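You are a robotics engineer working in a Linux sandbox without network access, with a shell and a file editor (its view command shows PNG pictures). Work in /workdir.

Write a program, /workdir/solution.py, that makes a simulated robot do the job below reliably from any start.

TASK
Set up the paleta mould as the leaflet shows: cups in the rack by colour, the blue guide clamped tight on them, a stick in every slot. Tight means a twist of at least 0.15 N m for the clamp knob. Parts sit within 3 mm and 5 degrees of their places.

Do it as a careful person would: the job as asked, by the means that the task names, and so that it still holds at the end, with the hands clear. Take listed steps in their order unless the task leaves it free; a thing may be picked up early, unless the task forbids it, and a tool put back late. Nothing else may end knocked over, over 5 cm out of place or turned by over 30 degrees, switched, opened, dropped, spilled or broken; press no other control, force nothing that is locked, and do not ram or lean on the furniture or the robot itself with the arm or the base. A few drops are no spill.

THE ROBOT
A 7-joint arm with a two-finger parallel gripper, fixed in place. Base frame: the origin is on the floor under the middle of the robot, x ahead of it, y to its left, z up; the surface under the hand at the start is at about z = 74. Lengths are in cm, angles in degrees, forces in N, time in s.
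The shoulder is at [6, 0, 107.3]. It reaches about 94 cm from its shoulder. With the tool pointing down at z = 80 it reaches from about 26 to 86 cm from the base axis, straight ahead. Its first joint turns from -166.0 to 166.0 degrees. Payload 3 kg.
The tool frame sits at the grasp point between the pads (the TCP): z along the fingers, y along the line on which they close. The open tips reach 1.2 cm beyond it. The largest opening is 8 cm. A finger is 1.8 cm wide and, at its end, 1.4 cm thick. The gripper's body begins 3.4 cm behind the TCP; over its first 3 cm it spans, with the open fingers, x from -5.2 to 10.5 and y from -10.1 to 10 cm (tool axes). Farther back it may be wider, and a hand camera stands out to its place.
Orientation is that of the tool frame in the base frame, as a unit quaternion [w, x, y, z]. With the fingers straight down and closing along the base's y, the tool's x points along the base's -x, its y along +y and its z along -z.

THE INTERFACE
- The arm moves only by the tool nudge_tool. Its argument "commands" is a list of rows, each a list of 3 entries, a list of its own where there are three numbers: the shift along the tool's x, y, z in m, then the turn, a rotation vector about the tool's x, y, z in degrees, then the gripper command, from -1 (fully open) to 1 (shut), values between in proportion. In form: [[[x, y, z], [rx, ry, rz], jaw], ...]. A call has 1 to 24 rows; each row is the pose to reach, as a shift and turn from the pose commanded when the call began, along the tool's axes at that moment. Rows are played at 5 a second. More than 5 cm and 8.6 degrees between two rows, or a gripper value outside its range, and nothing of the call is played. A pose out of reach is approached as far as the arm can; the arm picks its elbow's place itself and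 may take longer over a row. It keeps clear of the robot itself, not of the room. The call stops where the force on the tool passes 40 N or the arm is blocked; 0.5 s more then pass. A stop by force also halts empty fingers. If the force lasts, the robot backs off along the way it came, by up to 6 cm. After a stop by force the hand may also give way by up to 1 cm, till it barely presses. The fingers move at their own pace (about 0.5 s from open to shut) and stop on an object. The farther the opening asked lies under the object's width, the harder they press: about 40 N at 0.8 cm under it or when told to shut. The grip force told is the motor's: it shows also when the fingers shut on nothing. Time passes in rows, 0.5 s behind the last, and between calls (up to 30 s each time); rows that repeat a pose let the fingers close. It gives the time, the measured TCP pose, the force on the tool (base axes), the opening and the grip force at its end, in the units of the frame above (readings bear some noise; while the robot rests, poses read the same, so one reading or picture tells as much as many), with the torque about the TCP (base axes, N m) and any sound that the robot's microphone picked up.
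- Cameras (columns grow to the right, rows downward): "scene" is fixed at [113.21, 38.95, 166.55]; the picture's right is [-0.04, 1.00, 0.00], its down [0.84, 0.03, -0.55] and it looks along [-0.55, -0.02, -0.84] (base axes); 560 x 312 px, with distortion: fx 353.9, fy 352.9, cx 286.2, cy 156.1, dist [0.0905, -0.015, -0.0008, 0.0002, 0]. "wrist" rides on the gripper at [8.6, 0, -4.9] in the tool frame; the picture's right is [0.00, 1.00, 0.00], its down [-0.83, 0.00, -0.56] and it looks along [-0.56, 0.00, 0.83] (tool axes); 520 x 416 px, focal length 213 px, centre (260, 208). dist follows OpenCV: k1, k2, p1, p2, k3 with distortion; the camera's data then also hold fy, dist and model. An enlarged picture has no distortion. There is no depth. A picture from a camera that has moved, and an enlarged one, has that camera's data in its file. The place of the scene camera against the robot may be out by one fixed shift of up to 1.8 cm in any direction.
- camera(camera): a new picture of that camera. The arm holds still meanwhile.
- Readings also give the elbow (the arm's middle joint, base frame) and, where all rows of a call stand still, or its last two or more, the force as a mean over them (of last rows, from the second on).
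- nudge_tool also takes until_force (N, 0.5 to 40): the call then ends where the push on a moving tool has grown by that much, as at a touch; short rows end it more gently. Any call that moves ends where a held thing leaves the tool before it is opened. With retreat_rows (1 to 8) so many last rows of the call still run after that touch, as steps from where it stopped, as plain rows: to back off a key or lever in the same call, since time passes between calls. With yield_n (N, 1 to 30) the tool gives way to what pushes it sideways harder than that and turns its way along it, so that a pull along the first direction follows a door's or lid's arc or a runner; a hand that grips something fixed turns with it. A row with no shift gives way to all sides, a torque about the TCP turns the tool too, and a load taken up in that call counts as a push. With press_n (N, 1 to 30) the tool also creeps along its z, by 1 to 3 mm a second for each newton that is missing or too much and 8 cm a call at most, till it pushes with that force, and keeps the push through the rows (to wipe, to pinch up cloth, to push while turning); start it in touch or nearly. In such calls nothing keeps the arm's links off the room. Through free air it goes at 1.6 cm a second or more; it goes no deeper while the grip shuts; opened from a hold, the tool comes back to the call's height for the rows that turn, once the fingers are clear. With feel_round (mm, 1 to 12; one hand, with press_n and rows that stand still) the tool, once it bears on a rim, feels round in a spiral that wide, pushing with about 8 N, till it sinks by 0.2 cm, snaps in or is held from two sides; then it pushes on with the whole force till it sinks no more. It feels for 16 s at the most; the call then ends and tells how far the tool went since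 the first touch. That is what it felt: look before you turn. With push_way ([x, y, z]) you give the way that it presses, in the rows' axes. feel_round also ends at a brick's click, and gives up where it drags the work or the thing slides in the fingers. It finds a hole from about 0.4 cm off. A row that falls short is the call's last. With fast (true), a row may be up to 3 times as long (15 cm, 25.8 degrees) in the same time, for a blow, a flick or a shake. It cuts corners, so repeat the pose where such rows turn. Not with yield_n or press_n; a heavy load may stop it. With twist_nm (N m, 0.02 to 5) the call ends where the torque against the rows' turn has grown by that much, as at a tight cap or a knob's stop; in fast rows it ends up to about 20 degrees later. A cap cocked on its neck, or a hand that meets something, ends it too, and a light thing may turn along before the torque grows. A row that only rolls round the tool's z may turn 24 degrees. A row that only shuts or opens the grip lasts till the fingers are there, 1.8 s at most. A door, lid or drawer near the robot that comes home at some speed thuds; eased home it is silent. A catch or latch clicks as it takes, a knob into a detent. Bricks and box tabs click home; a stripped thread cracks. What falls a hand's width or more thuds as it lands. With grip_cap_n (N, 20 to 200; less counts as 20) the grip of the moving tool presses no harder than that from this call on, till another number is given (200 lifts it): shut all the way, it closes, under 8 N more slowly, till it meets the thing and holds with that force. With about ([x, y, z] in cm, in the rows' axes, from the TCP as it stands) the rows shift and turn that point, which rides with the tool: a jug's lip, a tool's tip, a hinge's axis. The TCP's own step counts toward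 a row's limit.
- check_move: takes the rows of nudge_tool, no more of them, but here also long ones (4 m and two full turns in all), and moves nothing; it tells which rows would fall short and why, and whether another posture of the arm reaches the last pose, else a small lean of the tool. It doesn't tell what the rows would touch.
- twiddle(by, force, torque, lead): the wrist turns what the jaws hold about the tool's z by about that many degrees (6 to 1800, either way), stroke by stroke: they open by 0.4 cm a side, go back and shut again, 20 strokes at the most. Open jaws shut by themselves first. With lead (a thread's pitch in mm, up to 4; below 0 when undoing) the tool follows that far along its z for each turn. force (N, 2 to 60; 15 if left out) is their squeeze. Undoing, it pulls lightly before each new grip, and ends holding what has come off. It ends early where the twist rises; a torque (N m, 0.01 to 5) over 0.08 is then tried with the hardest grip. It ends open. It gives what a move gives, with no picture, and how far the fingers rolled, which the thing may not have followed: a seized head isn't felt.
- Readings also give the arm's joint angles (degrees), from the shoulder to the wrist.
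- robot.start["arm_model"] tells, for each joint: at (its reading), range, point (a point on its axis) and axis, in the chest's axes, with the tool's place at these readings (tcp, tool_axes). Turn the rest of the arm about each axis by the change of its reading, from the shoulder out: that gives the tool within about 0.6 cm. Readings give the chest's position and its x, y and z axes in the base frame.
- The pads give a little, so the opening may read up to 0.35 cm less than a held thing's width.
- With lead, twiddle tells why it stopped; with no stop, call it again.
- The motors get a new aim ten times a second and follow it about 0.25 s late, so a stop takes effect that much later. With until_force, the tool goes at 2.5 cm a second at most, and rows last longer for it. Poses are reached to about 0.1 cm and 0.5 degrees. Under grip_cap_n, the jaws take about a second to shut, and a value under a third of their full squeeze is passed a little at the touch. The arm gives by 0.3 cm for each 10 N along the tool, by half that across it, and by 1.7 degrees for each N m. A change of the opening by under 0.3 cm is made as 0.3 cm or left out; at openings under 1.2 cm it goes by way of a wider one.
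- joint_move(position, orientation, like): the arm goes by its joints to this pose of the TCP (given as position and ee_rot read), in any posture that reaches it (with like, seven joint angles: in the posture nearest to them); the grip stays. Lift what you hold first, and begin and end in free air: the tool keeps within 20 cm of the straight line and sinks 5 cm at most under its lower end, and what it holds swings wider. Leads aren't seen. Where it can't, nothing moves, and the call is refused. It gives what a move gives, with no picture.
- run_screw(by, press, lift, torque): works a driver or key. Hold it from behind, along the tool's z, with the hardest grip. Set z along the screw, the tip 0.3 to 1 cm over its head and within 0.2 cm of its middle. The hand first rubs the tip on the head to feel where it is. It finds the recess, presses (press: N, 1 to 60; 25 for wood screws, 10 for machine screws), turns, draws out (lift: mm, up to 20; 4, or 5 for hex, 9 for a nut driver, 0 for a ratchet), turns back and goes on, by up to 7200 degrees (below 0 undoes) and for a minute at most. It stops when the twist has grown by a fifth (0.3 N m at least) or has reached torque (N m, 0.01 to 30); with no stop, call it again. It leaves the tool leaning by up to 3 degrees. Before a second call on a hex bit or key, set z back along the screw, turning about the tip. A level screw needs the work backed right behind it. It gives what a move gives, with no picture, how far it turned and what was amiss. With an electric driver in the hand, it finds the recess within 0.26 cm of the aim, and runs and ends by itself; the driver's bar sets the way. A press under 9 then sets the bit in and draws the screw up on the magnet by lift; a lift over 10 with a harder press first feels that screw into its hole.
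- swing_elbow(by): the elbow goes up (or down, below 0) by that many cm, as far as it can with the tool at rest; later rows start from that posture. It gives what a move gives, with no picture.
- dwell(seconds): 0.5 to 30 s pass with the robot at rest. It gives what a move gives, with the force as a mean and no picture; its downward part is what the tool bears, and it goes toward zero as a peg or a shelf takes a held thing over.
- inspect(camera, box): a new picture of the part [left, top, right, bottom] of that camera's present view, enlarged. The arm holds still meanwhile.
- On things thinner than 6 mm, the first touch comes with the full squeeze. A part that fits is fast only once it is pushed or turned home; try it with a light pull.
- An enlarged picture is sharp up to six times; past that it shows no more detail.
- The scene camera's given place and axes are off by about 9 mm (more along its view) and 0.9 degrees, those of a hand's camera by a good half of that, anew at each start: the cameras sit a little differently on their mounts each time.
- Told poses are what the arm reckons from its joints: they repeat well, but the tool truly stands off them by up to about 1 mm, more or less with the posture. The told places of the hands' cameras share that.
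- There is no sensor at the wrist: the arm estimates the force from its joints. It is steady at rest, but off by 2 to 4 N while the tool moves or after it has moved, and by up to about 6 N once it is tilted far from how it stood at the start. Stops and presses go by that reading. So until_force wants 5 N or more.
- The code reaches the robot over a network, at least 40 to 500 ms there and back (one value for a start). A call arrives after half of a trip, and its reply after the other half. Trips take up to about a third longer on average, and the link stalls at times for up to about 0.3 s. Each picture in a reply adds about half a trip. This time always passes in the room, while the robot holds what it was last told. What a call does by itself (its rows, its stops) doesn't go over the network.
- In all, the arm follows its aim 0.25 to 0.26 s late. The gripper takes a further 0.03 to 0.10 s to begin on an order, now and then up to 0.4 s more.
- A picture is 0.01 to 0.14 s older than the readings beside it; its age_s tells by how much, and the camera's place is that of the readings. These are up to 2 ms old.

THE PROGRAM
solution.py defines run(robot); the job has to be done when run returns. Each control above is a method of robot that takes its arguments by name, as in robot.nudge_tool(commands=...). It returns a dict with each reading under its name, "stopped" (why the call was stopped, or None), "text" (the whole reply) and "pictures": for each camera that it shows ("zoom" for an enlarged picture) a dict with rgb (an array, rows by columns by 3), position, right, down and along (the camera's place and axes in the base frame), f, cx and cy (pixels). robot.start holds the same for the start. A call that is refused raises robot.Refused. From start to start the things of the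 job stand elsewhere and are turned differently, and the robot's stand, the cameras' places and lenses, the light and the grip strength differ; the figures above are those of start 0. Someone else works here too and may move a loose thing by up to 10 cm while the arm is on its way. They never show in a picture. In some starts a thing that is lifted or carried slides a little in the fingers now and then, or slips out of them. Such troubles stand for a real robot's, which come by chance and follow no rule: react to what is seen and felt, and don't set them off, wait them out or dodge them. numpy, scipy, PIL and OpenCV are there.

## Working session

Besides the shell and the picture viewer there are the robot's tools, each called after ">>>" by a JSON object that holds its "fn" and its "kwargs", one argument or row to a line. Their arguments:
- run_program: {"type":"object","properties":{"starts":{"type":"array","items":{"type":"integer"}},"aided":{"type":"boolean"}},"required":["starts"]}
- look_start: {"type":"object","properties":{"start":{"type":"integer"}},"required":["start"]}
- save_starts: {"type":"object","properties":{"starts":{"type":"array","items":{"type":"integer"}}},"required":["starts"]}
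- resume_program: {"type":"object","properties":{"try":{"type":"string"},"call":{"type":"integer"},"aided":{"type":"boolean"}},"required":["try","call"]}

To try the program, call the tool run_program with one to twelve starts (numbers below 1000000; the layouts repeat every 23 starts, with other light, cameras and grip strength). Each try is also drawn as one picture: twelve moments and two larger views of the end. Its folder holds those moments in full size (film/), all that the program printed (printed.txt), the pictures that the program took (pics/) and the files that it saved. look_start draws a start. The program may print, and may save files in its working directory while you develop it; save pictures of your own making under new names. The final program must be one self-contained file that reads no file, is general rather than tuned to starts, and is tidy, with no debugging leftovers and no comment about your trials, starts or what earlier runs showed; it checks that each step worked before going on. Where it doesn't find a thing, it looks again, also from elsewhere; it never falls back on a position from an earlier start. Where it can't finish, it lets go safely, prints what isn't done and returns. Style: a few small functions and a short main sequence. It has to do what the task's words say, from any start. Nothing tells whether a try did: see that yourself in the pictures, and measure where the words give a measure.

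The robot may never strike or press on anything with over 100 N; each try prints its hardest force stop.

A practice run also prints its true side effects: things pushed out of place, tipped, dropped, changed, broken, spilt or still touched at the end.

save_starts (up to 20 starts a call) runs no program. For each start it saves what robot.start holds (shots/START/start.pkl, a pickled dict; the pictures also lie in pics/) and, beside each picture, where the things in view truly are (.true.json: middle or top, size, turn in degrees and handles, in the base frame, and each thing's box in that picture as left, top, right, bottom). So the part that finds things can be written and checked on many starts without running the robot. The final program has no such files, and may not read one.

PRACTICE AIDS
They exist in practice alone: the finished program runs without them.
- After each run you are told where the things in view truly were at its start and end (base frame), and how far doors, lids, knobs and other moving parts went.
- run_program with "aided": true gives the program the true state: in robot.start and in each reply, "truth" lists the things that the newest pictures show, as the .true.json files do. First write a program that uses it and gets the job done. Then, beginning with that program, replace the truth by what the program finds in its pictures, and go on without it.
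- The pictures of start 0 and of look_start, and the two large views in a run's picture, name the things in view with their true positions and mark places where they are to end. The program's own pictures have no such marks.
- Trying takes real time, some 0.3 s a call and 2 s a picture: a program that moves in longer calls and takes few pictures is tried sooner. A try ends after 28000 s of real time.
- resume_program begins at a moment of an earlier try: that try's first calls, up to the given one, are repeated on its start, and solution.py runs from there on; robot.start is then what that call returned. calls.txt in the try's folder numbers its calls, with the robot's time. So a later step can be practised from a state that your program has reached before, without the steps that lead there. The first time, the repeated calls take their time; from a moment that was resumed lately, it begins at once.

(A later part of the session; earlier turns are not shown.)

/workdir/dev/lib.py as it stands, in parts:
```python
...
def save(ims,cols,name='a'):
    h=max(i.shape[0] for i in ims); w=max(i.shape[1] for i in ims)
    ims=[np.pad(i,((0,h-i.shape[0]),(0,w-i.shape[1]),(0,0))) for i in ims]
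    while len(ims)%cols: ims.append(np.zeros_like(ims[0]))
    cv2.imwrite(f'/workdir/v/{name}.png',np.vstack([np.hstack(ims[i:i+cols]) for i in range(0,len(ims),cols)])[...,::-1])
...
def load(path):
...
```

>>> {"fn": "run_program", "kwargs": {
  "starts": [1012,1013,1014,1015,1016,1017]
}}

```text
start 1012: the program ran to its end; ended at 1972 s after 905 calls; force stops 0; side effects: none; picture: runs/062_start1012/film.png
truly, at the start (base frame, cm): red paleta cup middle [65.9, 23.5, 79.6], turned -87.0 degrees; paleta stick middle [31.7, 63.5, 80.9], turned 135.0 degrees; red paleta cup middle [88.3, 18.8, 75.1], turned 40.0 degrees; paleta stick middle [27.5, 59.3, 80.9], turned 135.0 degrees; yellow paleta cup middle [54.5, 26.4, 79.6], turned -139.0 degrees; paleta stick middle [28.8, 66.5, 80.9], turned 135.0 degrees; yellow paleta cup middle [73.5, 44.7, 79.6], turned -25.0 degrees; paleta stick middle [24.5, 62.3, 80.9], turned 135.0 degrees; green paleta cup middle [76.4, 33.9, 79.6], turned 3.0 degrees; paleta stick middle [25.8, 69.5, 80.9], turned 135.0 degrees; green paleta cup middle [62.2, 15.5, 79.6], turned -15.0 degrees; paleta stick middle [21.5, 65.2, 80.9], turned 135.0 degrees; purple paleta cup middle [60.8, 31.8, 79.6], turned 135.0 degrees; paleta stick middle [22.8, 72.4, 80.9], turned 135.0 degrees; purple paleta cup middle [75.7, 22.0, 79.6], turned 150.0 degrees; paleta stick middle [18.6, 68.2, 80.9], turned 135.0 degrees
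truly, at the end (base frame, cm): red paleta cup middle [52.9, 38.3, 80.1], turned -45.0 degrees; paleta stick middle [44.0, 47.1, 81.8], turned 135.0 degrees; red paleta cup middle [49.2, 34.7, 80.1], turned -45.0 degrees; paleta stick middle [39.6, 51.5, 81.8], turned 135.0 degrees; yellow paleta cup middle [44.8, 39.1, 80.1], turned 135.0 degrees; paleta stick middle [44.8, 39.0, 81.8], turned 135.0 degrees; yellow paleta cup middle [48.4, 42.7, 80.1], turned -45.0 degrees; paleta stick middle [35.9, 47.8, 81.8], turned 135.0 degrees; green paleta cup middle [44.0, 47.1, 80.1], turned 135.0 degrees; paleta stick middle [40.3, 43.4, 81.8], turned 135.0 degrees; green paleta cup middle [40.4, 43.5, 80.1], turned 135.0 degrees; paleta stick middle [52.9, 38.3, 81.8], turned 135.0 degrees; purple paleta cup middle [36.0, 47.8, 80.1], turned 135.0 degrees; paleta stick middle [48.5, 42.7, 81.8], turned 135.0 degrees; purple paleta cup middle [39.6, 51.5, 80.1], turned -45.0 degrees; paleta stick middle [49.2, 34.7, 81.8], turned 135.0 degrees
The mould is set up.

start 1013: the program ran to its end; ended at 1332 s after 707 calls; force stops 0; side effects: none; picture: runs/062_start1013/film.png
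truly, at the start (base frame, cm): red paleta cup middle [60.7, -22.5, 79.6], turned -31.0 degrees; paleta stick middle [62.3, 27.5, 80.9], turned 90.0 degrees; red paleta cup middle [73.0, -34.9, 79.6], turned -136.0 degrees; paleta stick middle [56.3, 27.5, 80.9], turned 90.0 degrees; yellow paleta cup middle [49.6, -17.8, 79.6], turned -135.0 degrees; paleta stick middle [62.3, 31.7, 80.9], turned 90.0 degrees; yellow paleta cup middle [67.9, -17.8, 79.6], turned 161.0 degrees; paleta stick middle [56.3, 31.7, 80.9], turned 90.0 degrees; green paleta cup middle [74.1, -22.7, 79.6], turned 99.0 degrees; paleta stick middle [62.3, 35.9, 80.9], turned 90.0 degrees; green paleta cup middle [54.6, -29.5, 79.6], turned -178.0 degrees; paleta stick middle [56.3, 35.9, 80.9], turned 90.0 degrees; purple paleta cup middle [60.5, -15.5, 79.6], turned 90.0 degrees; paleta stick middle [62.3, 40.1, 80.9], turned 90.0 degrees; purple paleta cup middle [60.4, -32.4, 79.6], turned 90.0 degrees; paleta stick middle [56.3, 40.1, 80.9], turned 90.0 degrees
truly, at the end (base frame, cm): red paleta cup middle [54.3, -5.3, 80.1], turned 90.0 degrees; paleta stick middle [54.4, 0.7, 81.8], turned 90.0 degrees; red paleta cup middle [59.5, -5.3, 80.1], turned -90.0 degrees; paleta stick middle [54.4, 13.1, 81.8], turned 90.0 degrees; yellow paleta cup middle [59.6, 0.9, 80.1], turned -90.0 degrees; paleta stick middle [59.6, 0.8, 81.8], turned 90.0 degrees; yellow paleta cup middle [54.4, 0.9, 80.1], turned -90.0 degrees; paleta stick middle [59.5, 7.0, 81.8], turned 90.0 degrees; green paleta cup middle [54.3, 7.1, 80.1], turned 90.0 degrees; paleta stick middle [59.6, -5.3, 81.8], turned 90.0 degrees; green paleta cup middle [59.6, 7.1, 80.1], turned -90.0 degrees; paleta stick middle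 [54.4, 7.1, 81.8], turned 90.0 degrees; purple paleta cup middle [54.4, 13.3, 80.1], turned 90.0 degrees; paleta stick middle [54.4, -5.4, 81.8], turned 90.0 degrees; purple paleta cup middle [59.6, 13.3, 80.1], turned 90.0 degrees; paleta stick middle [59.5, 13.2, 81.8], turned 90.0 degrees
The mould is set up.

start 1014: the program ran to its end; ended at 1196 s after 712 calls; force stops 0; side effects: none; picture: runs/062_start1014/film.png
truly, at the start (base frame, cm): red paleta cup middle [66.5, 19.2, 79.6], turned -148.0 degrees; paleta stick middle [35.2, 60.0, 80.9], turned 135.0 degrees; red paleta cup middle [89.7, 13.4, 76.4], turned -49.0 degrees; paleta stick middle [31.0, 55.8, 80.9], turned 135.0 degrees; yellow paleta cup middle [59.0, 20.6, 79.6], turned 2.0 degrees; paleta stick middle [32.3, 63.0, 80.9], turned 135.0 degrees; yellow paleta cup middle [79.2, 34.8, 79.6], turned -57.0 degrees; paleta stick middle [28.0, 58.7, 80.9], turned 135.0 degrees; green paleta cup middle [81.6, 23.6, 79.6], turned 139.0 degrees; paleta stick middle [29.3, 65.9, 80.9], turned 135.0 degrees; green paleta cup middle [73.5, 10.1, 79.6], turned -84.0 degrees; paleta stick middle [25.1, 61.7, 80.9], turned 135.0 degrees; purple paleta cup middle [68.5, 29.8, 79.6], turned -158.0 degrees; paleta stick middle [26.3, 68.9, 80.9], turned 135.0 degrees; purple paleta cup middle [78.6, 16.5, 79.6], turned 64.0 degrees; paleta stick middle [22.1, 64.7, 80.9], turned 135.0 degrees
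truly, at the end (base frame, cm): red paleta cup middle [56.5, 34.8, 80.1], turned -45.0 degrees; paleta stick middle [35.2, 60.0, 80.9], turned 135.0 degrees; red paleta cup middle [89.7, 13.4, 76.4], turned -49.0 degrees; yellow paleta cup middle [52.1, 39.3, 80.1], turned 134.0 degrees; paleta stick middle [32.3, 63.0, 80.9], turned 135.0 degrees; yellow paleta cup middle [79.2, 34.8, 79.6], turned -58.0 degrees; paleta stick middle [28.0, 58.7, 80.9], turned 135.0 degrees; green paleta cup middle [44.1, 40.0, 80.1], turned 135.0 degrees; paleta stick middle [29.3, 65.9, 80.9], turned 135.0 degrees; green paleta cup middle [77.8, 50.9, 75.1], turned -154.0 degrees; paleta stick middle [25.1, 61.7, 80.9], turned 135.0 degrees; paleta stick middle [26.3, 68.9, 80.9], turned 135.0 degrees; paleta stick middle [22.1, 64.7, 80.9], turned 135.0 degrees; stick guide middle [58.0, 49.5, 77.9], turned 135.0 degrees; clamp knob middle [45.5, 67.6, 76.2], turned -84.0 degrees; paleta rack middle [48.1, 39.6, 81.0], turned 135.0 degrees
Not done: cups in the rack, guide on the cups, guide clamped, sticks in the slots (the green cup is out of reach).

start 1015: the program ran to its end; ended at 931 s after 637 calls; force stops 0; side effects: none; picture: runs/062_start1015/film.png
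truly, at the start (base frame, cm): red paleta cup middle [70.0, 22.6, 79.6], turned 135.0 degrees; paleta stick middle [35.3, 60.0, 80.9], turned 135.0 degrees; red paleta cup middle [89.4, 27.1, 79.6], turned 106.0 degrees; paleta stick middle [31.0, 55.7, 80.9], turned 135.0 degrees; yellow paleta cup middle [59.0, 23.0, 79.6], turned 135.0 degrees; paleta stick middle [32.3, 63.0, 80.9], turned 135.0 degrees; yellow paleta cup middle [74.1, 44.4, 79.6], turned -107.0 degrees; paleta stick middle [28.0, 58.7, 80.9], turned 135.0 degrees; green paleta cup middle [82.2, 34.9, 79.6], turned 178.0 degrees; paleta stick middle [29.3, 65.9, 80.9], turned 135.0 degrees; green paleta cup middle [69.1, 16.3, 79.6], turned -88.0 degrees; paleta stick middle [25.1, 61.7, 80.9], turned 135.0 degrees; purple paleta cup middle [67.2, 30.8, 79.6], turned 139.0 degrees; paleta stick middle [26.4, 68.9, 80.9], turned 135.0 degrees; purple paleta cup middle [80.0, 17.2, 79.6], turned 124.0 degrees; paleta stick middle [22.1, 64.7, 80.9], turned 135.0 degrees
truly, at the end (base frame, cm): red paleta cup middle [52.8, 31.2, 80.1], turned 135.0 degrees; paleta stick middle [35.3, 60.0, 80.9], turned 135.0 degrees; red paleta cup middle [80.1, 40.2, 76.0], turned 43.0 degrees; paleta stick middle [31.0, 55.7, 80.9], turned 135.0 degrees; yellow paleta cup middle [52.1, 39.3, 80.1], turned 135.0 degrees; paleta stick middle [32.3, 63.0, 80.9], turned 135.0 degrees; yellow paleta cup middle [48.5, 35.6, 80.1], turned -45.0 degrees; paleta stick middle [28.0, 58.7, 80.9], turned 135.0 degrees; green paleta cup middle [47.7, 43.6, 80.1], turned -46.0 degrees; paleta stick middle [29.3, 65.9, 80.9], turned 135.0 degrees; green paleta cup middle [44.1, 40.0, 80.1], turned -45.0 degrees;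 paleta stick middle [25.1, 61.7, 80.9], turned 135.0 degrees; purple paleta cup middle [43.3, 48.1, 80.1], turned 135.0 degrees; paleta stick middle [26.4, 68.9, 80.9], turned 135.0 degrees; purple paleta cup middle [39.6, 44.4, 80.1], turned 135.0 degrees; paleta stick middle [22.1, 64.7, 80.9], turned 135.0 degrees
Not done: cups in the rack, guide on the cups, guide clamped, sticks in the slots (the red cup is out of reach).

start 1016: the program ran to its end; ended at 1811 s after 923 calls; force stops 0; side effects: none; picture: runs/062_start1016/film.png
truly, at the start (base frame, cm): red paleta cup middle [59.7, -43.6, 79.6], turned 114.0 degrees; paleta stick middle [62.3, 12.5, 80.9], turned 90.0 degrees; red paleta cup middle [75.2, -47.3, 79.6], turned -83.0 degrees; paleta stick middle [56.3, 12.5, 80.9], turned 90.0 degrees; yellow paleta cup middle [53.0, -30.5, 79.6], turned 90.0 degrees; paleta stick middle [62.3, 16.7, 80.9], turned 90.0 degrees; yellow paleta cup middle [77.7, -32.2, 79.6], turned -163.0 degrees; paleta stick middle [56.3, 16.7, 80.9], turned 90.0 degrees; green paleta cup middle [72.8, -39.0, 79.6], turned -113.0 degrees; paleta stick middle [62.3, 20.9, 80.9], turned 90.0 degrees; green paleta cup middle [54.2, -57.3, 75.1], turned 168.0 degrees; paleta stick middle [56.3, 20.9, 80.9], turned 90.0 degrees; purple paleta cup middle [60.5, -30.5, 79.6], turned 90.0 degrees; paleta stick middle [62.3, 25.1, 80.9], turned 90.0 degrees; purple paleta cup middle [66.0, -46.1, 79.6], turned 167.0 degrees; paleta stick middle [56.3, 25.1, 80.9], turned 90.0 degrees
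truly, at the end (base frame, cm): red paleta cup middle [54.3, -20.3, 80.1], turned -90.0 degrees; paleta stick middle [54.4, -14.0, 81.8], turned 90.0 degrees; red paleta cup middle [59.5, -20.3, 80.1], turned 90.0 degrees; paleta stick middle [59.6, -14.1, 81.8], turned 90.0 degrees; yellow paleta cup middle [59.6, -14.0, 80.1], turned 90.0 degrees; paleta stick middle [54.4, -7.8, 81.8], turned 90.0 degrees; yellow paleta cup middle [54.4, -14.1, 80.1], turned -90.0 degrees; paleta stick middle [59.6, -7.8, 81.8], turned 90.0 degrees; green paleta cup middle [59.6, -7.8, 80.1], turned -90.0 degrees; paleta stick middle [59.6, -20.3, 81.8], turned 90.0 degrees; green paleta cup middle [54.4, -7.8, 80.1], turned 90.0 degrees; paleta stick middle [59.6, -1.6, 81.8], turned 90.0 degrees; purple paleta cup middle [59.6, -1.6, 80.1], turned 90.0 degrees; paleta stick middle [54.4, -1.7, 81.8], turned 90.0 degrees; purple paleta cup middle [54.4, -1.6, 80.1], turned -90.0 degrees; paleta stick middle [54.4, -20.3, 81.8], turned 90.0 degrees
The mould is set up.

start 1017: the program ran to its end; ended at 1334 s after 766 calls; force stops 0; side effects: none; picture: runs/062_start1017/film.png
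truly, at the start (base frame, cm): red paleta cup middle [62.1, -18.4, 79.6], turned 153.0 degrees; paleta stick middle [62.3, 32.5, 80.9], turned 90.0 degrees; red paleta cup middle [72.4, -25.0, 79.6], turned 61.0 degrees; paleta stick middle [56.3, 32.5, 80.9], turned 90.0 degrees; yellow paleta cup middle [52.9, -13.5, 79.6], turned 175.0 degrees; paleta stick middle [62.3, 36.7, 80.9], turned 90.0 degrees; yellow paleta cup middle [76.8, -11.4, 79.6], turned -142.0 degrees; paleta stick middle [56.3, 36.7, 80.9], turned 90.0 degrees; green paleta cup middle [77.0, -18.0, 79.6], turned -4.0 degrees; paleta stick middle [62.3, 40.9, 80.9], turned 90.0 degrees; green paleta cup middle [50.7, -27.1, 79.6], turned -169.0 degrees; paleta stick middle [56.3, 40.9, 80.9], turned 90.0 degrees; purple paleta cup middle [60.5, -10.5, 79.6], turned 90.0 degrees; paleta stick middle [62.3, 45.1, 80.9], turned 90.0 degrees; purple paleta cup middle [59.0, -24.9, 79.6], turned -13.0 degrees; paleta stick middle [56.3, 45.1, 80.9], turned 90.0 degrees
truly, at the end (base frame, cm): red paleta cup middle [54.3, -0.1, 80.1], turned -90.0 degrees; paleta stick middle [54.3, 18.5, 81.8], turned 90.0 degrees; red paleta cup middle [59.5, -0.1, 80.1], turned 90.0 degrees; paleta stick middle [54.3, 12.3, 81.8], turned 90.0 degrees; yellow paleta cup middle [59.5, 6.1, 80.1], turned -90.0 degrees; paleta stick middle [54.3, 6.1, 81.8], turned 90.0 degrees; yellow paleta cup middle [54.3, 6.1, 80.1], turned -90.0 degrees; paleta stick middle [59.5, 12.3, 81.8], turned 90.0 degrees; green paleta cup middle [54.3, 12.3, 80.1], turned 90.0 degrees; paleta stick middle [54.3, 0.0, 81.8], turned 90.0 degrees; green paleta cup middle [59.6, 12.3, 80.1], turned -90.0 degrees; paleta stick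 middle [59.5, 6.1, 81.8], turned 90.0 degrees; purple paleta cup middle [54.4, 18.5, 80.1], turned 90.0 degrees; paleta stick middle [59.5, -0.1, 81.8], turned 90.0 degrees; purple paleta cup middle [59.6, 18.5, 80.1], turned 90.0 degrees; paleta stick middle [59.5, 18.5, 81.8], turned 90.0 degrees
The mould is set up.
```

```bash
cd /workdir; for r in runs/062_start1014 runs/062_start1015; do ls $r; ls $r/pics | wc -l; cat $r/printed.txt; wc -l $r/calls.txt; done; head -5 runs/062_start1014/calls.txt
```

```text
calls.txt
film
film.png
pics
printed.txt
solution.py
596
Not done: cups in the rack, guide on the cups, guide clamped, sticks in the slots (the green cup is out of reach).
712 runs/062_start1014/calls.txt
calls.txt
film
film.png
pics
printed.txt
solution.py
508
Not done: cups in the rack, guide on the cups, guide clamped, sticks in the slots (the red cup is out of reach).
637 runs/062_start1015/calls.txt
1 1.4 s nudge_tool
2 1.8 s camera
3 7.3 s nudge_tool
4 8.8 s joint_move
5 9.0 s camera
```

View /workdir/runs/062_start1014/film.png

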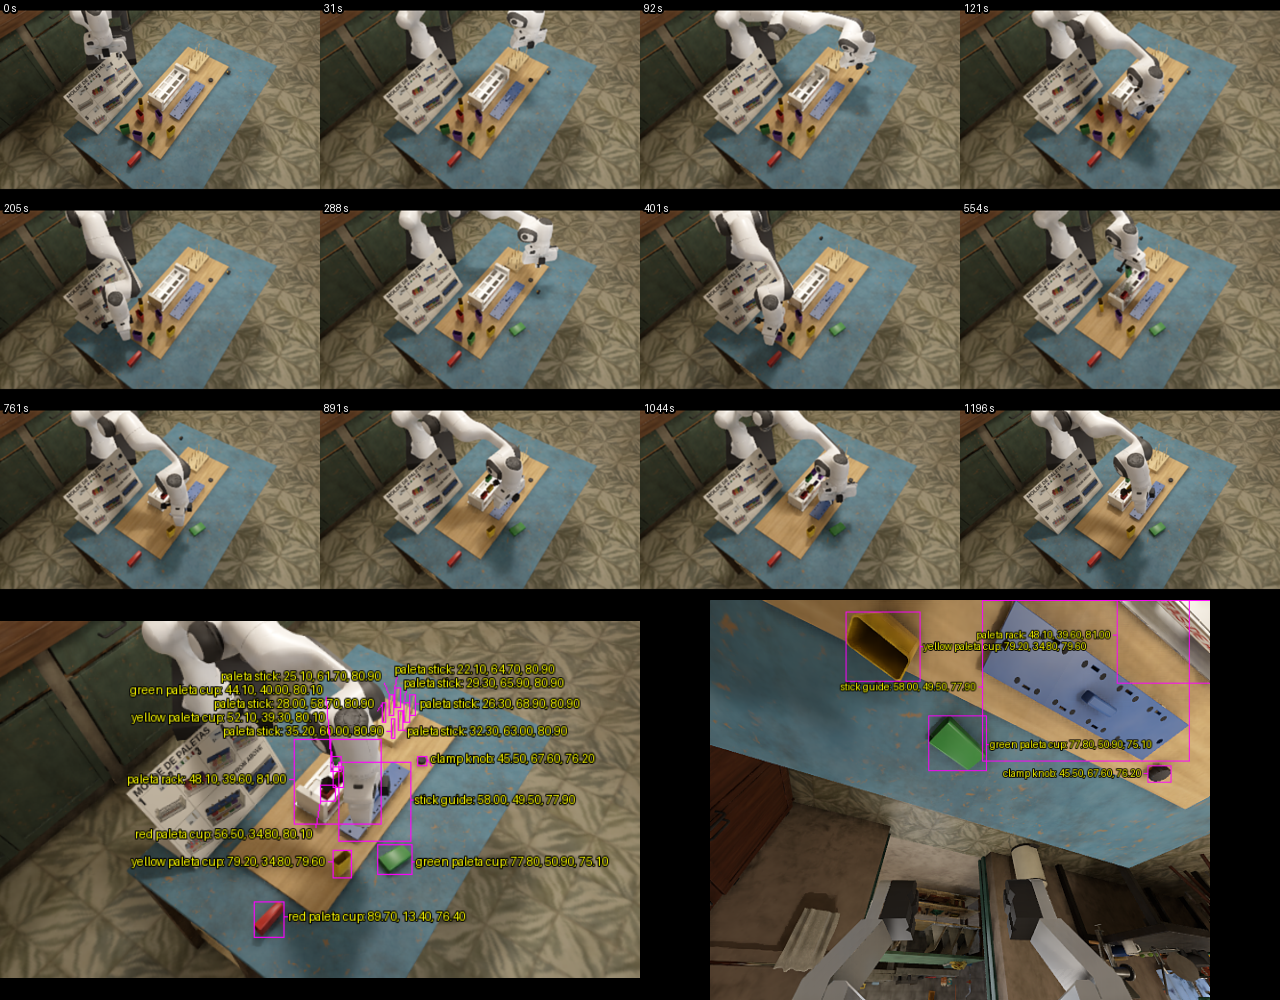

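View /workdir/runs/062_start1015/film.png

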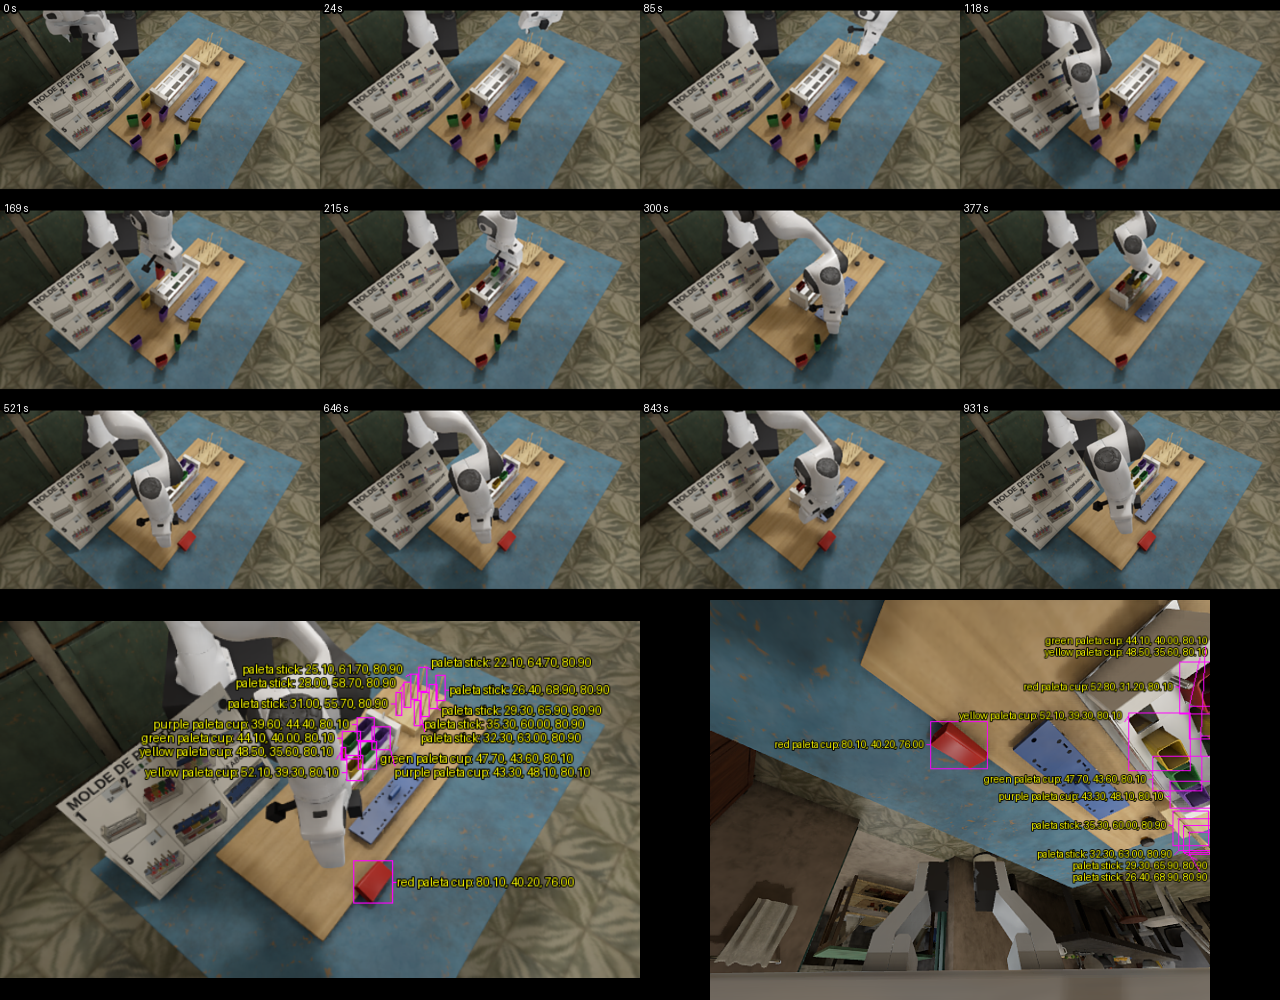

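```bash
cd /workdir; awk '$2>=180 && $2<=300' runs/062_start1014/calls.txt | awk '{printf "%s:%s:%s ", $1,$2,substr($4,1,5)}'; echo; ls runs/062_start1014/pics | grep png | sed -n 1,100p | tr '\n' ' '; echo; cat runs/062_start1014/pics/$(ls runs/062_start1014/pics | grep json | sed -n 30p); echo; awk '$2>=370 && $2<=500' runs/062_start1015/calls.txt | awk '{printf "%s:%s:%s ", $1,$2,substr($4,1,5)}'
```

```text
82:191.8:nudge 83:196.2:nudge 84:197.6:joint 85:198.8:nudge 86:199.1:camer 87:199.6:inspe 88:201.0:nudge 89:205.2:nudge 90:207.2:nudge 91:209.0:nudge 92:209.3:camer 93:209.8:inspe 94:212.0:nudge 95:217.1:nudge 96:219.1:nudge 97:219.5:camer 98:219.9:inspe 99:221.3:nudge 100:225.7:nudge 101:231.3:nudge 102:236.9:nudge 103:238.3:nudge 104:238.6:camer 105:239.1:inspe 106:241.9:nudge 107:244.2:nudge 108:246.2:joint 109:250.1:nudge 110:251.5:joint 111:251.8:camer 112:252.3:inspe 113:255.3:nudge 114:256.8:joint 115:257.1:camer 116:257.6:inspe 117:260.6:nudge 118:261.9:joint 119:262.1:camer 120:262.6:inspe 121:270.2:nudge 122:271.8:joint 123:272.1:camer 124:272.6:inspe 125:275.3:nudge 126:276.8:joint 127:277.1:camer 128:277.6:inspe 129:280.2:nudge 130:281.4:joint 131:281.7:camer 132:282.2:inspe 133:288.4:nudge 134:290.1:joint 135:290.4:camer 136:290.8:inspe 137:294.3:nudge 138:295.7:joint 139:296.0:camer 140:296.4:inspe 141:299.9:nudge 
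000_scene.png 000_wrist.png 002_scene.png 006_wrist.png 007_zoom.png 010_wrist.png 011_zoom.png 015_wrist.png 016_zoom.png 021_wrist.png 022_zoom.png 026_wrist.png 030_wrist.png 031_zoom.png 035_wrist.png 039_wrist.png 043_wrist.png 044_scene.png 045_zoom.png 057_wrist.png 058_zoom.png 063_wrist.png 064_zoom.png 067_wrist.png 068_zoom.png 075_wrist.png 076_zoom.png 079_wrist.png 080_zoom.png 084_wrist.png 085_zoom.png 089_wrist.png 090_zoom.png 093_wrist.png 095_zoom.png 098_wrist.png 099_zoom.png 105_wrist.png 106_zoom.png 112_wrist.png 113_zoom.png 118_wrist.png 119_zoom.png 126_wrist.png 127_zoom.png 134_wrist.png 135_zoom.png 138_wrist.png 140_zoom.png 143_wrist.png 144_zoom.png 148_wrist.png 149_zoom.png 152_wrist.png 153_zoom.png 156_wrist.png 157_zoom.png 161_wrist.png 162_zoom.png 165_wrist.png 166_zoom.png 169_wrist.png 170_zoom.png 177_wrist.png 178_zoom.png 184_wrist.png 185_zoom.png 199_wrist.png 200_zoom.png 204_wrist.png 205_zoom.png 210_wrist.png 211_zoom.png 218_wrist.png 219_zoom.png 222_wrist.png 223_zoom.png 226_wrist.png 227_zoom.png 231_wrist.png 232_zoom.png 238_wrist.png 239_zoom.png 244_wrist.png 245_zoom.png 246_wrist.png 253_wrist.png 254_zoom.png 259_wrist.png 260_zoom.png 264_wrist.png 265_zoom.png 268_wrist.png 269_zoom.png 273_wrist.png 274_zoom.png 280_wrist.png 281_zoom.png 286_wrist.png 287_zoom.png 
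{"position": [81.35, -3.33, 94.62], "right": [-0.9006, 0.4348, 0.0007], "down": [0.3, 0.6202, 0.7248], "along": [0.3147, 0.6529, -0.6889], "f": 212.8, "cx": 260.0, "cy": 208.0, "age_s": 0.033}
244:372.3:nudge 245:373.7:nudge 246:374.9:nudge 247:375.0:camer 248:375.2:inspe 249:377.3:nudge 250:378.3:nudge 251:383.7:nudge 252:386.1:joint 253:387.3:joint 254:388.3:nudge 255:388.4:camer 256:388.5:inspe 257:389.8:nudge 258:395.0:nudge 259:396.8:nudge 260:398.3:nudge 261:398.4:camer 262:398.6:inspe 263:400.3:nudge 264:401.5:joint 265:404.0:nudge 266:405.3:joint 267:408.8:nudge 268:410.2:joint 269:411.0:nudge 270:411.1:camer 271:411.3:inspe 272:414.0:nudge 273:415.1:joint 274:415.2:camer 275:415.4:inspe 276:418.1:nudge 277:419.1:joint 278:419.4:camer 279:419.6:inspe 280:427.0:nudge 281:428.5:joint 282:428.6:camer 283:428.8:inspe 284:431.9:nudge 285:433.1:joint 286:433.2:camer 287:433.3:inspe 288:436.5:nudge 289:437.7:joint 290:437.8:camer 291:438.0:inspe 292:440.9:nudge 293:442.1:nudge 294:447.4:nudge 295:448.8:joint 296:449.8:joint 297:449.9:camer 298:450.1:inspe 299:453.2:nudge 300:454.5:joint 301:454.6:camer 302:454.7:inspe 303:457.8:nudge 304:459.1:joint 305:459.2:camer 306:459.3:inspe 307:462.1:nudge 308:467.5:nudge 309:468.9:joint 310:469.9:joint 311:470.7:nudge 312:470.8:camer 313:470.9:inspe 314:474.1:nudge 315:475.3:joint 316:476.1:nudge 317:476.2:camer 318:476.3:inspe 319:479.5:nudge 320:480.7:joint 321:480.8:camer 322:481.0:inspe 323:483.8:nudge 324:489.2:nudge 325:490.7:joint 326:491.6:joint 327:491.8:camer 328:491.9:inspe 329:495.2:nudge 330:496.5:joint 331:496.6:camer 332:496.7:inspe 333:499.9:nudge 
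```

```bash
cd /workdir; cat src/g_bench.py; cat src/c_arm.py
```

```text
# ---------------------------------------------------------------- the bench: what stands where, and safe ways between

class Bench:
    """What is known about the table, and moves that keep clear of it."""

    def __init__(self, robot):
        self.arm = Arm(robot)
        self.board = self.rack = self.leaflet = self.holder = None
        self.things = []
        self.held = self.hold = None
        self.aim, self.snags = self.arm.pose, []

    def all(self, kind):
        return [thing for thing in self.things if thing.kind is kind]

    def fixtures(self):
        boxes = [box(self.board, *corners) for corners in [TABLE, BOARD] + SUPPORTS] + [box(self.rack, *corners) for corners in RACK_BOXES]
        boxes.append(box(self.leaflet @ LEAFLET_FACE, (-LEAFLET_HEIGHT / 2, -LEAFLET_WIDTH / 2, -0.5),
                         (LEAFLET_HEIGHT / 2, LEAFLET_WIDTH / 2, 0.3)))
        boxes.append(box(self.leaflet, (-22, -LEAFLET_WIDTH / 2, 0), (-12, LEAFLET_WIDTH / 2, 20)))
        return boxes + [box(self.holder, *HOLDER)]

    def obstacles(self, without=None):
        return self.fixtures() + [box(thing.pose, *corners) for thing in self.things for corners in thing.kind.boxes
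                                  if thing.pose is not None and thing not in (without, self.held)]

    def keep_outs(self):
        """The obstacles, and all the room into which a part may have been moved."""
        return self.obstacles() + [box(self.board, (-14, -55, -20), (30, 45, 11.5))]

    def move_rack(self, pose):
        """Notes where the rack is now; what sits in it goes along."""
        for thing in self.things:
            if thing.done:
                thing.pose = pose @ inv(self.rack) @ thing.pose
        self.rack = pose

    def free_seats(self, thing):
        """The seats for its kind that no other thing takes up."""
        others = [inv(self.rack) @ other.pose for other in self.all(thing.kind) if other is not thing and other.pose is not None]
        return [seat for seat in thing.kind.seats if all(apart(seat, pose) > 2 for pose in others)]

    def gaps(self, poses, joints, boxes, opening=None):
        """The gaps that the hand with its load, and the arm, leave at each pose."""
        balls = hand_balls(self.arm.width if opening is None else opening)
        if self.held:
            load = self.held.kind.balls
            balls = np.concatenate([balls, np.column_stack([carry(self.held.in_hand, load[:, :3]), load[:, 3]])])
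        return clearance(boxes, poses, balls), self.arm.linkage.clearance(boxes, joints)

    def snagged(self, poses):
        """For each tool pose, how often a step that aimed near it has gone wrong."""
        return sum((np.linalg.norm(poses[:, :2, 3] - snag[:2, 3], axis=1) < 2.5)
                   & (np.linalg.norm(poses[:, :3, :3] - snag[:3, :3], axis=(1, 2)) < 0.3) for snag in self.snags)

    def dodge(self, poses, swing):
        """That swing of the elbow, or as much more as keeps it off the robot's own pole at these poses and a little lower."""
        linkage, poses = self.arm.linkage, np.concatenate([poses, shift(z=-6) @ poses])
        while swing < 40 and linkage.clearance([POLE], linkage.solve(poses, swing)[0]).min() < 2.5:
            swing += 10
        return swing

    def route(self, goal, swing, height):
        """Three legs to the goal (up to that height, across by the joints, down), the joint angles on each and whether they reach."""
        arm, linkage = self.arm, self.arm.linkage
        start, end = [shift(z=max(height - pose[2, 3], 0)) @ pose for pose in (arm.pose, goal)]
        up, down = [arm.pose] + between(arm.pose, start, 3), [end] + between(end, goal, 3)
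        joints, reached = linkage.solve(up + [start, end] + down, np.repeat([arm.joints[2], 0, swing], [len(up), 2, len(down)]), 0.4)
        first, last = joints[len(up):len(up) + 2]
        first[6] += np.round((arm.joints[6] - first[6]) / 360) * 360
        across = np.linspace(first, last, int((np.abs(last - first) / [3, 3, 5, 5, 6, 6, 6]).max()) + 2)
        legs = up, [start] + list(linkage.poses(across)[1:-1]) + [end], down
        return legs, (joints[:len(up)], across, joints[-len(down):]), reached[len(up) + 1:].all()

    def travel(self, goal, swing=0.0):
        """Goes to a pose in free air by the lowest clear way, and arrives with the elbow at that swing."""
        arm, boxes, best, self.aim = self.arm, self.keep_outs(), (-99, None), goal
        for height in min(arm.pose[2, 3], goal[2, 3]) + np.array([0, 2, 4, 6, 9, 12, 16, 21, 27, 34, 42]):
            legs, joints, reached = self.route(goal, swing, height)
            up, across, down = [np.array(self.gaps(*leg, boxes)).T - (1.5, 4.5) for leg in zip(legs, joints)]
            spare = min((up - np.minimum(up[0] - 0.1, 0)).min(), across.min(), (down - np.minimum(down[-1] - 0.1, 0)).min())
            if reached and spare > best[0]:
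                best = spare, legs
            if best[0] >= 0:
                break
        if best[0] < -1:
            raise Trouble("no clear way for the arm")
        for leg, elbow in zip(best[1], (None, 0.0, swing)):
            self.go(leg, elbow)

    def go(self, leg, elbow):
        """Follows one leg of a route, in short parts while the elbow has to change."""
        arm = self.arm
        way = [pose for a, b in zip([arm.pose] + leg[1:], leg[1:]) for pose in between(a, b, 4.6, 8)]
        while way:
            count = 24
            if elbow is not None:
                near_pole = self.dodge([arm.pose] + way[:24], elbow) != elbow
                arm.pose_elbow(self.dodge([arm.pose] + way[:6], elbow) if near_pole else elbow)
                count = 6 if near_pole or abs(arm.joints[2] - elbow) > 20 else 24
            part, way = way[:count], way[count:]
            if way or apart(arm.pose, part[-1]) > 0.25 or np.linalg.norm(rotvec(inv(arm.pose) @ part[-1])) > 0.5:
                stop = arm.follow(between(arm.pose, part[0], 4.9, 8.5) + part[1:])
                if stop == OUT_OF_REACH:
                    arm.straighten()
                if stop:
                    raise Trouble(f"a move was stopped: {stop}")

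    def hidden(self, view, thing):
        """Whether something else stands between the camera and a thing."""
        return distance_to(self.obstacles(thing), np.linspace(view.pose[:3, 3], thing.middle, 60)).min() < 0.7

    def bearing(self, point):
        return heading(point - self.arm.linkage.shoulder)

    def reach(self, thing):
        return np.linalg.norm((thing.middle - self.arm.linkage.shoulder)[:2])

    def view_of(self, point, distance, yaw, lean=0.0):
        """Looks at a point with the hand camera, from as near to the wished stand as the arm can."""
        mount, stands = self.arm.mounts[0], []
        for farther, swing, tilt in itertools.product((0, 4, 9, 16), (0, 20, -20, 45, -45, 80, -80), (0, 12, -12, 26)):
            pose = downward((0, 0, 0), self.bearing(point) + yaw + swing, lean + tilt)
            pose[:3, 3] = point - carry(pose @ mount, (distance + farther) * Z)
            crowded = max(self.bearing(pose[:3, 3]) - POLE_BEARING - 15, 0)
            stands.append((farther / 4 + abs(swing) / 20 + abs(tilt) / 12 + crowded / 4, pose))
        poses = [pose for _, pose in sorted(stands, key=lambda stand: stand[0])]
        joints, reached = self.arm.linkage.solve(poses)
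        hand, links = self.gaps(poses, joints, self.keep_outs())
        for good in np.flatnonzero(reached & (hand > 2) & (links > 4))[:12:3]:
            with contextlib.suppress(Trouble):
                self.travel(poses[good])
                return self.arm.look()
        raise Trouble("no place to look from")

    def views_of(self, frame, points, yaws, lean):
        """Enlarged pictures of the points, from these yaws to the frame's x."""
        middle = points.mean(0)
        square = (heading(frame[:3, 0]) - self.bearing(middle) + 90) % 180 - 90
        return [self.arm.zoom(self.view_of(middle, 24, square + yaw, lean), points, 12) for yaw in yaws]


# ---------------------------------------------------------------- the arm's shape and reach

def hand_balls(opening):
    """Balls (x, y, z, radius) in the tool's frame that stand for fingers, body, camera and mount."""
    balls = []
    for side in (-1, 1):
        pad = opening / 2
        balls += [(x, side * (pad + y), z, 0.4) for x in (-0.5, 0.5) for y in (0.4, 1.0) for z in (0.8, 0.2, -0.4)]
        balls += [(x, side * (pad + y), z, 0.55) for x in (-0.45, 0.45) for y, z in ((1.4, -1.3), (2.0, -2.3), (2.1, -3.1))]
    balls += [(x, y, -4.3, 0.95) for x in (-1.15, 1.15) for y in np.linspace(-9.1, 9.1, 15)]
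    balls += [(0, y, z, 2.6) for y in np.linspace(-7.6, 7.6, 7) for z in (-6.3, -9.0)]
    balls += [(x, y, z, 0.6) for x in (-4.75, -3.5) for y in (-1.05, 0, 1.05) for z in (-5.2, -8.0)]
    balls += [(9.3, 0, -6.3, 1.85), (6.8, 0, -7.8, 1.0), (5.0, 0, -8.7, 1.0)]
    balls += [(0, 0, -13.0, 4.7), (0, -6.0, -13.0, 3.6), (0, 8.5, -12.0, 2.2)]
    return np.array(balls)


def distance_to(boxes, points):
    """The signed distance of each point to the nearest box."""
    nearest = np.full(points.shape[:-1], 99.0)
    for pose, half in boxes:
        out = np.abs((points - pose[:3, 3]) @ pose[:3, :3]) - half
        nearest = np.minimum(nearest, np.linalg.norm(np.maximum(out, 0), axis=-1) + np.minimum(out.max(-1), 0))
    return nearest


def clearance(boxes, poses, balls):
    """For each pose, the least gap between the balls that ride on it and the boxes."""
    poses = np.asarray(poses)
    points = balls[:, :3] @ poses[:, :3, :3].transpose(0, 2, 1) + poses[:, None, :3, 3]
    return (distance_to(boxes, points) - balls[:, 3]).min(1)


class Linkage:
    """Forward and inverse kinematics for many postures at once."""

    def __init__(self, start):
        model = start["arm_model"]
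        chest = shift(*start["chest position"])
        chest[:3, :3] = np.transpose(start["chest axes"])
        self.points = carry(chest, model["point"])
        self.axes = unit(np.array(model["axis"]) @ chest[:3, :3].T)
        self.at, self.range = np.array(model["at"]), np.array(model["range"])
        self.tool = shift(*carry(chest, model["tcp"]))
        self.tool[:3, :3] = Rotation.from_matrix(chest[:3, :3] @ np.transpose(model["tool_axes"])).as_matrix()
        self.shoulder = self.points[1]
        p, a = self.points, self.axes
        forearm = [(22, 0, 5.8), (18, 4.5, 4.8), (13, 7.5, 3.4), (8, 8.5, 3.4), (12, 3, 4.0), (0, 7.5, 5.0), (0, 4, 5.2)]
        elbow = np.array([p[3] + side * a[3] for side in (-5.6, 0, 5.6)])
        rims = [p[3] + side * a[3] + x * a[2] + y * np.cross(a[2], a[3]) for side in (-8.5, 8.5) for x, y, _ in ring(3.3, 3.3, 0, 3.3, 10)]
        self.balls = {
            2: [(*p[2] - d * a[2], 5.8) for d in (1, 7, 13, 19)] + [(*rim, 2.3) for rim in rims]
            + [(*ball + share * (p[2] - 13 * a[2] - ball), 5.5) for ball in elbow for share in (0, 0.25, 0.5)],
            3: [(*ball + share * (p[4] - 26 * a[4] - ball), 5.5) for ball in elbow for share in (0.25, 0.5, 1)],
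            4: [(*p[4] - d * a[4] + side * a[5], radius) for d, side, radius in forearm],
            5: [(*p[4], 4.9), (*(p[4] + p[6] - 10.7 * a[6]) / 2, 4.9)] + [(*p[6] - d * a[6], 4.6) for d in (7, 11, 15)]}

    def frames(self, joints):
        """How each link has moved since the start, for rows of joint angles."""
        moved, frames = np.eye(4), []
        for i in range(7):
            spin = Rotation.from_rotvec(np.outer(joints[:, i] - self.at[i], self.axes[i]), degrees=True).as_matrix()
            step = np.tile(np.eye(4), (len(joints), 1, 1))
            step[:, :3, :3], step[:, :3, 3] = spin, self.points[i] - spin @ self.points[i]
            moved = moved @ step
            frames.append(moved)
        return frames

    def poses(self, joints):
        return self.frames(joints)[6] @ self.tool

    def spans(self, poses):
        """Whether the stretched arm is long enough for each tool pose."""
        shoulder, elbow, wrist = self.points[[1, 3, 4]]
        x, y, z = carry(inv(self.tool), wrist)
        here = (np.linalg.inv(poses) @ np.append(self.shoulder, 1)).T
        return np.hypot(np.hypot(*here[:2]) - np.hypot(x, y), here[2] - z) < np.linalg.norm([elbow - shoulder, wrist - elbow], axis=1).sum()

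    def solve(self, poses, swing=0.0, care=1.0):
        """The joint angles for each tool pose, with the elbow up or swung aside by that much, and whether they reach it.

        Care scales the room that is kept from the joints' limits.
        """
        poses = np.asarray(poses)
        bearing = np.degrees(np.arctan2(*(poses[:, :3, 3] - self.shoulder).T[1::-1]))
        joints = np.tile([0.0, 30, 0, 95, 0, 55, 0], (len(poses), 1))
        joints[:, 2], joints[:, 4] = swing, -swing
        joints[:, 0] = bearing - joints[:, 2] / 6
        joints[:, 6] = bearing - np.degrees(np.arctan2(-poses[:, 0, 1], poses[:, 1, 1]))
        free = [0, 1, 3, 4, 5, 6]
        for damping in np.geomspace(8, 0.02, 22):
            frames = self.frames(joints)
            now = frames[6] @ self.tool
            spin = Rotation.from_matrix(poses[:, :3, :3] @ now[:, :3, :3].transpose(0, 2, 1)).as_rotvec()
            miss = np.concatenate([poses[:, :3, 3] - now[:, :3, 3], 20 * spin], 1)
            axes = np.stack([frames[i][:, :3, :3] @ self.axes[i] for i in free], 1)
            pivots = np.stack([frames[i][:, :3, :3] @ self.points[i] + frames[i][:, :3, 3] for i in free], 1)
            rates = np.concatenate([np.cross(axes, now[:, None, :3, 3] - pivots), 20 * axes], 2)
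            step = np.linalg.solve(rates @ rates.transpose(0, 2, 1) + damping ** 2 * np.eye(6), rates @ miss[..., None])
            joints[:, free] += np.clip(np.degrees(step[..., 0]), -25, 25)
            joints[:, 3] = np.maximum(joints[:, 3], 31)
        joints[:, 6] = (joints[:, 6] - self.range[6].mean() + 180) % 360 + self.range[6].mean() - 180
        spare = care * np.array([8, 3, 0, 12, 40, 12, 12])
        inside = (joints > self.range[:, 0] + spare) & (joints < self.range[:, 1] - spare)
        return joints, (np.linalg.norm(miss, axis=1) < 0.05) & inside.all(1)

    def clearance(self, boxes, joints):
        frames = self.frames(joints)
        return np.min([clearance(boxes, frames[i], np.array(balls)) for i, balls in self.balls.items()], 0)


# ---------------------------------------------------------------- moving and looking

OUT_OF_REACH = "out of reach"
HIGH = 116.0
PLAIN = (-18, 0, 125, 0, 73, 0)
BEHIND_POLE = np.array([-34.0, 34.0, HIGH])


class Arm:
    """The robot, in absolute poses, with its corrected cameras."""

    def __init__(self, robot):
        self.robot = robot
        self.linkage = Linkage(robot.start)
        self.opening = 8.0
        self.mounts = []
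        self.skew = {"wrist": np.eye(4), "scene": np.eye(4)}
        self.gain = {"wrist": np.ones(3), "scene": np.ones(3)}
        self.note(robot.start)
        self.steady(robot.start["pictures"]["wrist"])

    def note(self, reply):
        w, x, y, z = reply["ee_rot"]
        self.pose = shift(*reply["position"])
        self.pose[:3, :3] = Rotation.from_quat([x, y, z, w]).as_matrix()
        self.joints, self.width = np.array(reply["joint angles"]), reply["width"]
        self.force, self.steadied = np.array(reply["force"]), False
        return reply

    def steady(self, picture):
        """Takes the tool's pose from the hand camera's place, which is told with less noise."""
        camera = camera_pose(picture)
        if not self.steadied:
            self.mounts.append(inv(self.pose) @ camera)
        mount = np.mean(self.mounts, 0)
        mount[:3, :3] = Rotation.from_matrix(mount[:3, :3]).as_matrix()
        self.pose, self.steadied = camera @ inv(mount), True

    def follow(self, poses, **options):
        """Moves through the poses; gives the reason for a stop, or None."""
        for first in range(0, len(poses), 24):
            steps = [inv(self.pose) @ pose for pose in poses[first:first + 24]]
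            rows = [[(step[:3, 3] / 100).tolist(), rotvec(step).tolist(), 1 - self.opening / 4] for step in steps]
            reply = self.note(self.robot.nudge_tool(commands=rows, **options))
            if reply["stopped"] or any(key.startswith(OUT_OF_REACH) for key in reply):
                return reply["stopped"] or OUT_OF_REACH
        return None

    def line(self, pose, step=3.0, **options):
        return self.follow(between(self.pose, pose, step) + [pose], **options)

    def rise(self, height, step=3.0):
        return self.line(shift(z=height) @ self.pose, step)

    def jaws(self, opening, **options):
        self.opening = float(np.clip(opening, 0, 8))
        self.follow([self.pose] * 3, **options)

    def joint_move(self, pose, like):
        """Goes to a pose in the posture nearest to those joint angles; False where the robot refuses."""
        x, y, z, w = Rotation.from_matrix(pose[:3, :3]).as_quat()
        try:
            self.note(self.robot.joint_move(position=pose[:3, 3].tolist(), orientation=[w, x, y, z], like=like.tolist()))
        except self.robot.Refused:
            note('ELBOW refused', self.joints)
            return False
        return True

    def pose_elbow(self, swing, slack=5):
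        """Brings the elbow toward that swing in small steps, as far as the robot lets it, with the tool at rest in free air."""
        pose = self.pose
        for _ in range(7):
            change = swing - self.joints[2]
            (like,), (reached,) = self.linkage.solve([pose], self.joints[2] + np.clip(1.1 * change, -22, 22), 0.3)
            if abs(change) < slack or not reached or not self.joint_move(pose, like):
                return

    def take_posture(self, joints, moves=1):
        postures = np.linspace(self.joints, joints, moves + 1)[1:]
        return all(self.joint_move(pose, like) for pose, like in zip(self.linkage.poses(postures), postures))

    def leave_pole(self):
        """Frees an arm that stands close to the robot's pole: forward if it can, else behind the pole and over its top."""
        ahead = (25 * self.pose[0, :3] / 100).tolist()
        if self.pose[0, 3] > 10 or "fall short" not in self.robot.check_move(commands=[[ahead, [0, 0, 0], -1]])["text"]:
            self.line(shift(x=25) @ self.pose)
            return
        self.line(shift(*BEHIND_POLE - self.pose[:3, 3]) @ self.pose)
        raised = self.joints.copy()
        raised[[1, 3, 5]] = -45, 45, 40
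        if not all(self.take_posture(joints, 3) for joints in (raised, (45, -45, 0, 45, 0, 40, 0), (45, *PLAIN))):
            raise Trouble("the arm is caught at its pole")

    def straighten(self):
        """Lifts the hand high over everything, and takes the arm out of a twisted posture."""
        self.rise(max(HIGH - self.pose[2, 3], 1))
        bearing = heading(self.pose[:3, 3] - self.linkage.shoulder)
        plain = (min(bearing, 75), *PLAIN)
        if self.pose[2, 3] > HIGH - 6 and (abs(self.joints[2]) > 15 or bearing > 90) and not self.take_posture(plain):
            self.leave_pole()
            self.take_posture(plain)
        note('STRAIGHT', self.joints)

    def look(self, camera="wrist"):
        picture = self.robot.camera(camera=camera)["pictures"][camera]
        if camera == "wrist":
            self.steady(picture)
        return View(self, camera, picture)

    def zoom(self, view, points, margin=8):
        """An enlarged picture of the points, or the view itself where that gains nothing."""
        size = np.array(view.rgb.shape[1::-1])
        pixels = view.project(np.reshape(points, (-1, 3)))
        low, high = np.clip(pixels.min(0) - margin, 0, size), np.clip(pixels.max(0) + margin, 0, size)
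        if (high - low).min() < 4 or ((high - low) / size).max() > 0.85:
            return view
        half = np.maximum((high - low) / 2, size / 12)
        middle = np.clip((low + high) / 2, half, size - half)
        frame = [int(v) for v in (*middle - half, *middle + half)]
        return View(self, view.camera, self.robot.inspect(camera=view.camera, box=frame)["pictures"]["zoom"])
```

```bash
cd /workdir; cat > dev/sheet.py <<'E'
import sys, glob, json, os
from PIL import Image, ImageDraw
run, a, b = sys.argv[1], int(sys.argv[2]), int(sys.argv[3])
kind = sys.argv[4] if len(sys.argv) > 4 else ''
fs = sorted((int(os.path.basename(f).split('_')[0]), f) for f in glob.glob(f'/workdir/runs/{run}/pics/*{kind}.png'))
fs = [(n, f) for n, f in fs if a <= n <= b]
W, H, C = 390, 312, 4
im = Image.new('RGB', (W * C, H * ((len(fs) + C - 1) // C)))
for i, (n, f) in enumerate(fs):
    p = Image.open(f).convert('RGB'); p.thumbnail((W, H)); j = json.load(open(f[:-3] + 'json'))
    ImageDraw.Draw(p).text((3, 3), f"{os.path.basename(f)} {j['position']}", fill='yellow')
    im.paste(p, (i % C * W, i // C * H))
im.save('/workdir/v/a.png'); print(len(fs), im.size)
E
python3 dev/sheet.py 062_start1014 84 113; cp v/a.png v/b.png; python3 dev/sheet.py 062_start1015 253 280
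```

```text
12 (1560, 936)
9 (1560, 936)
```

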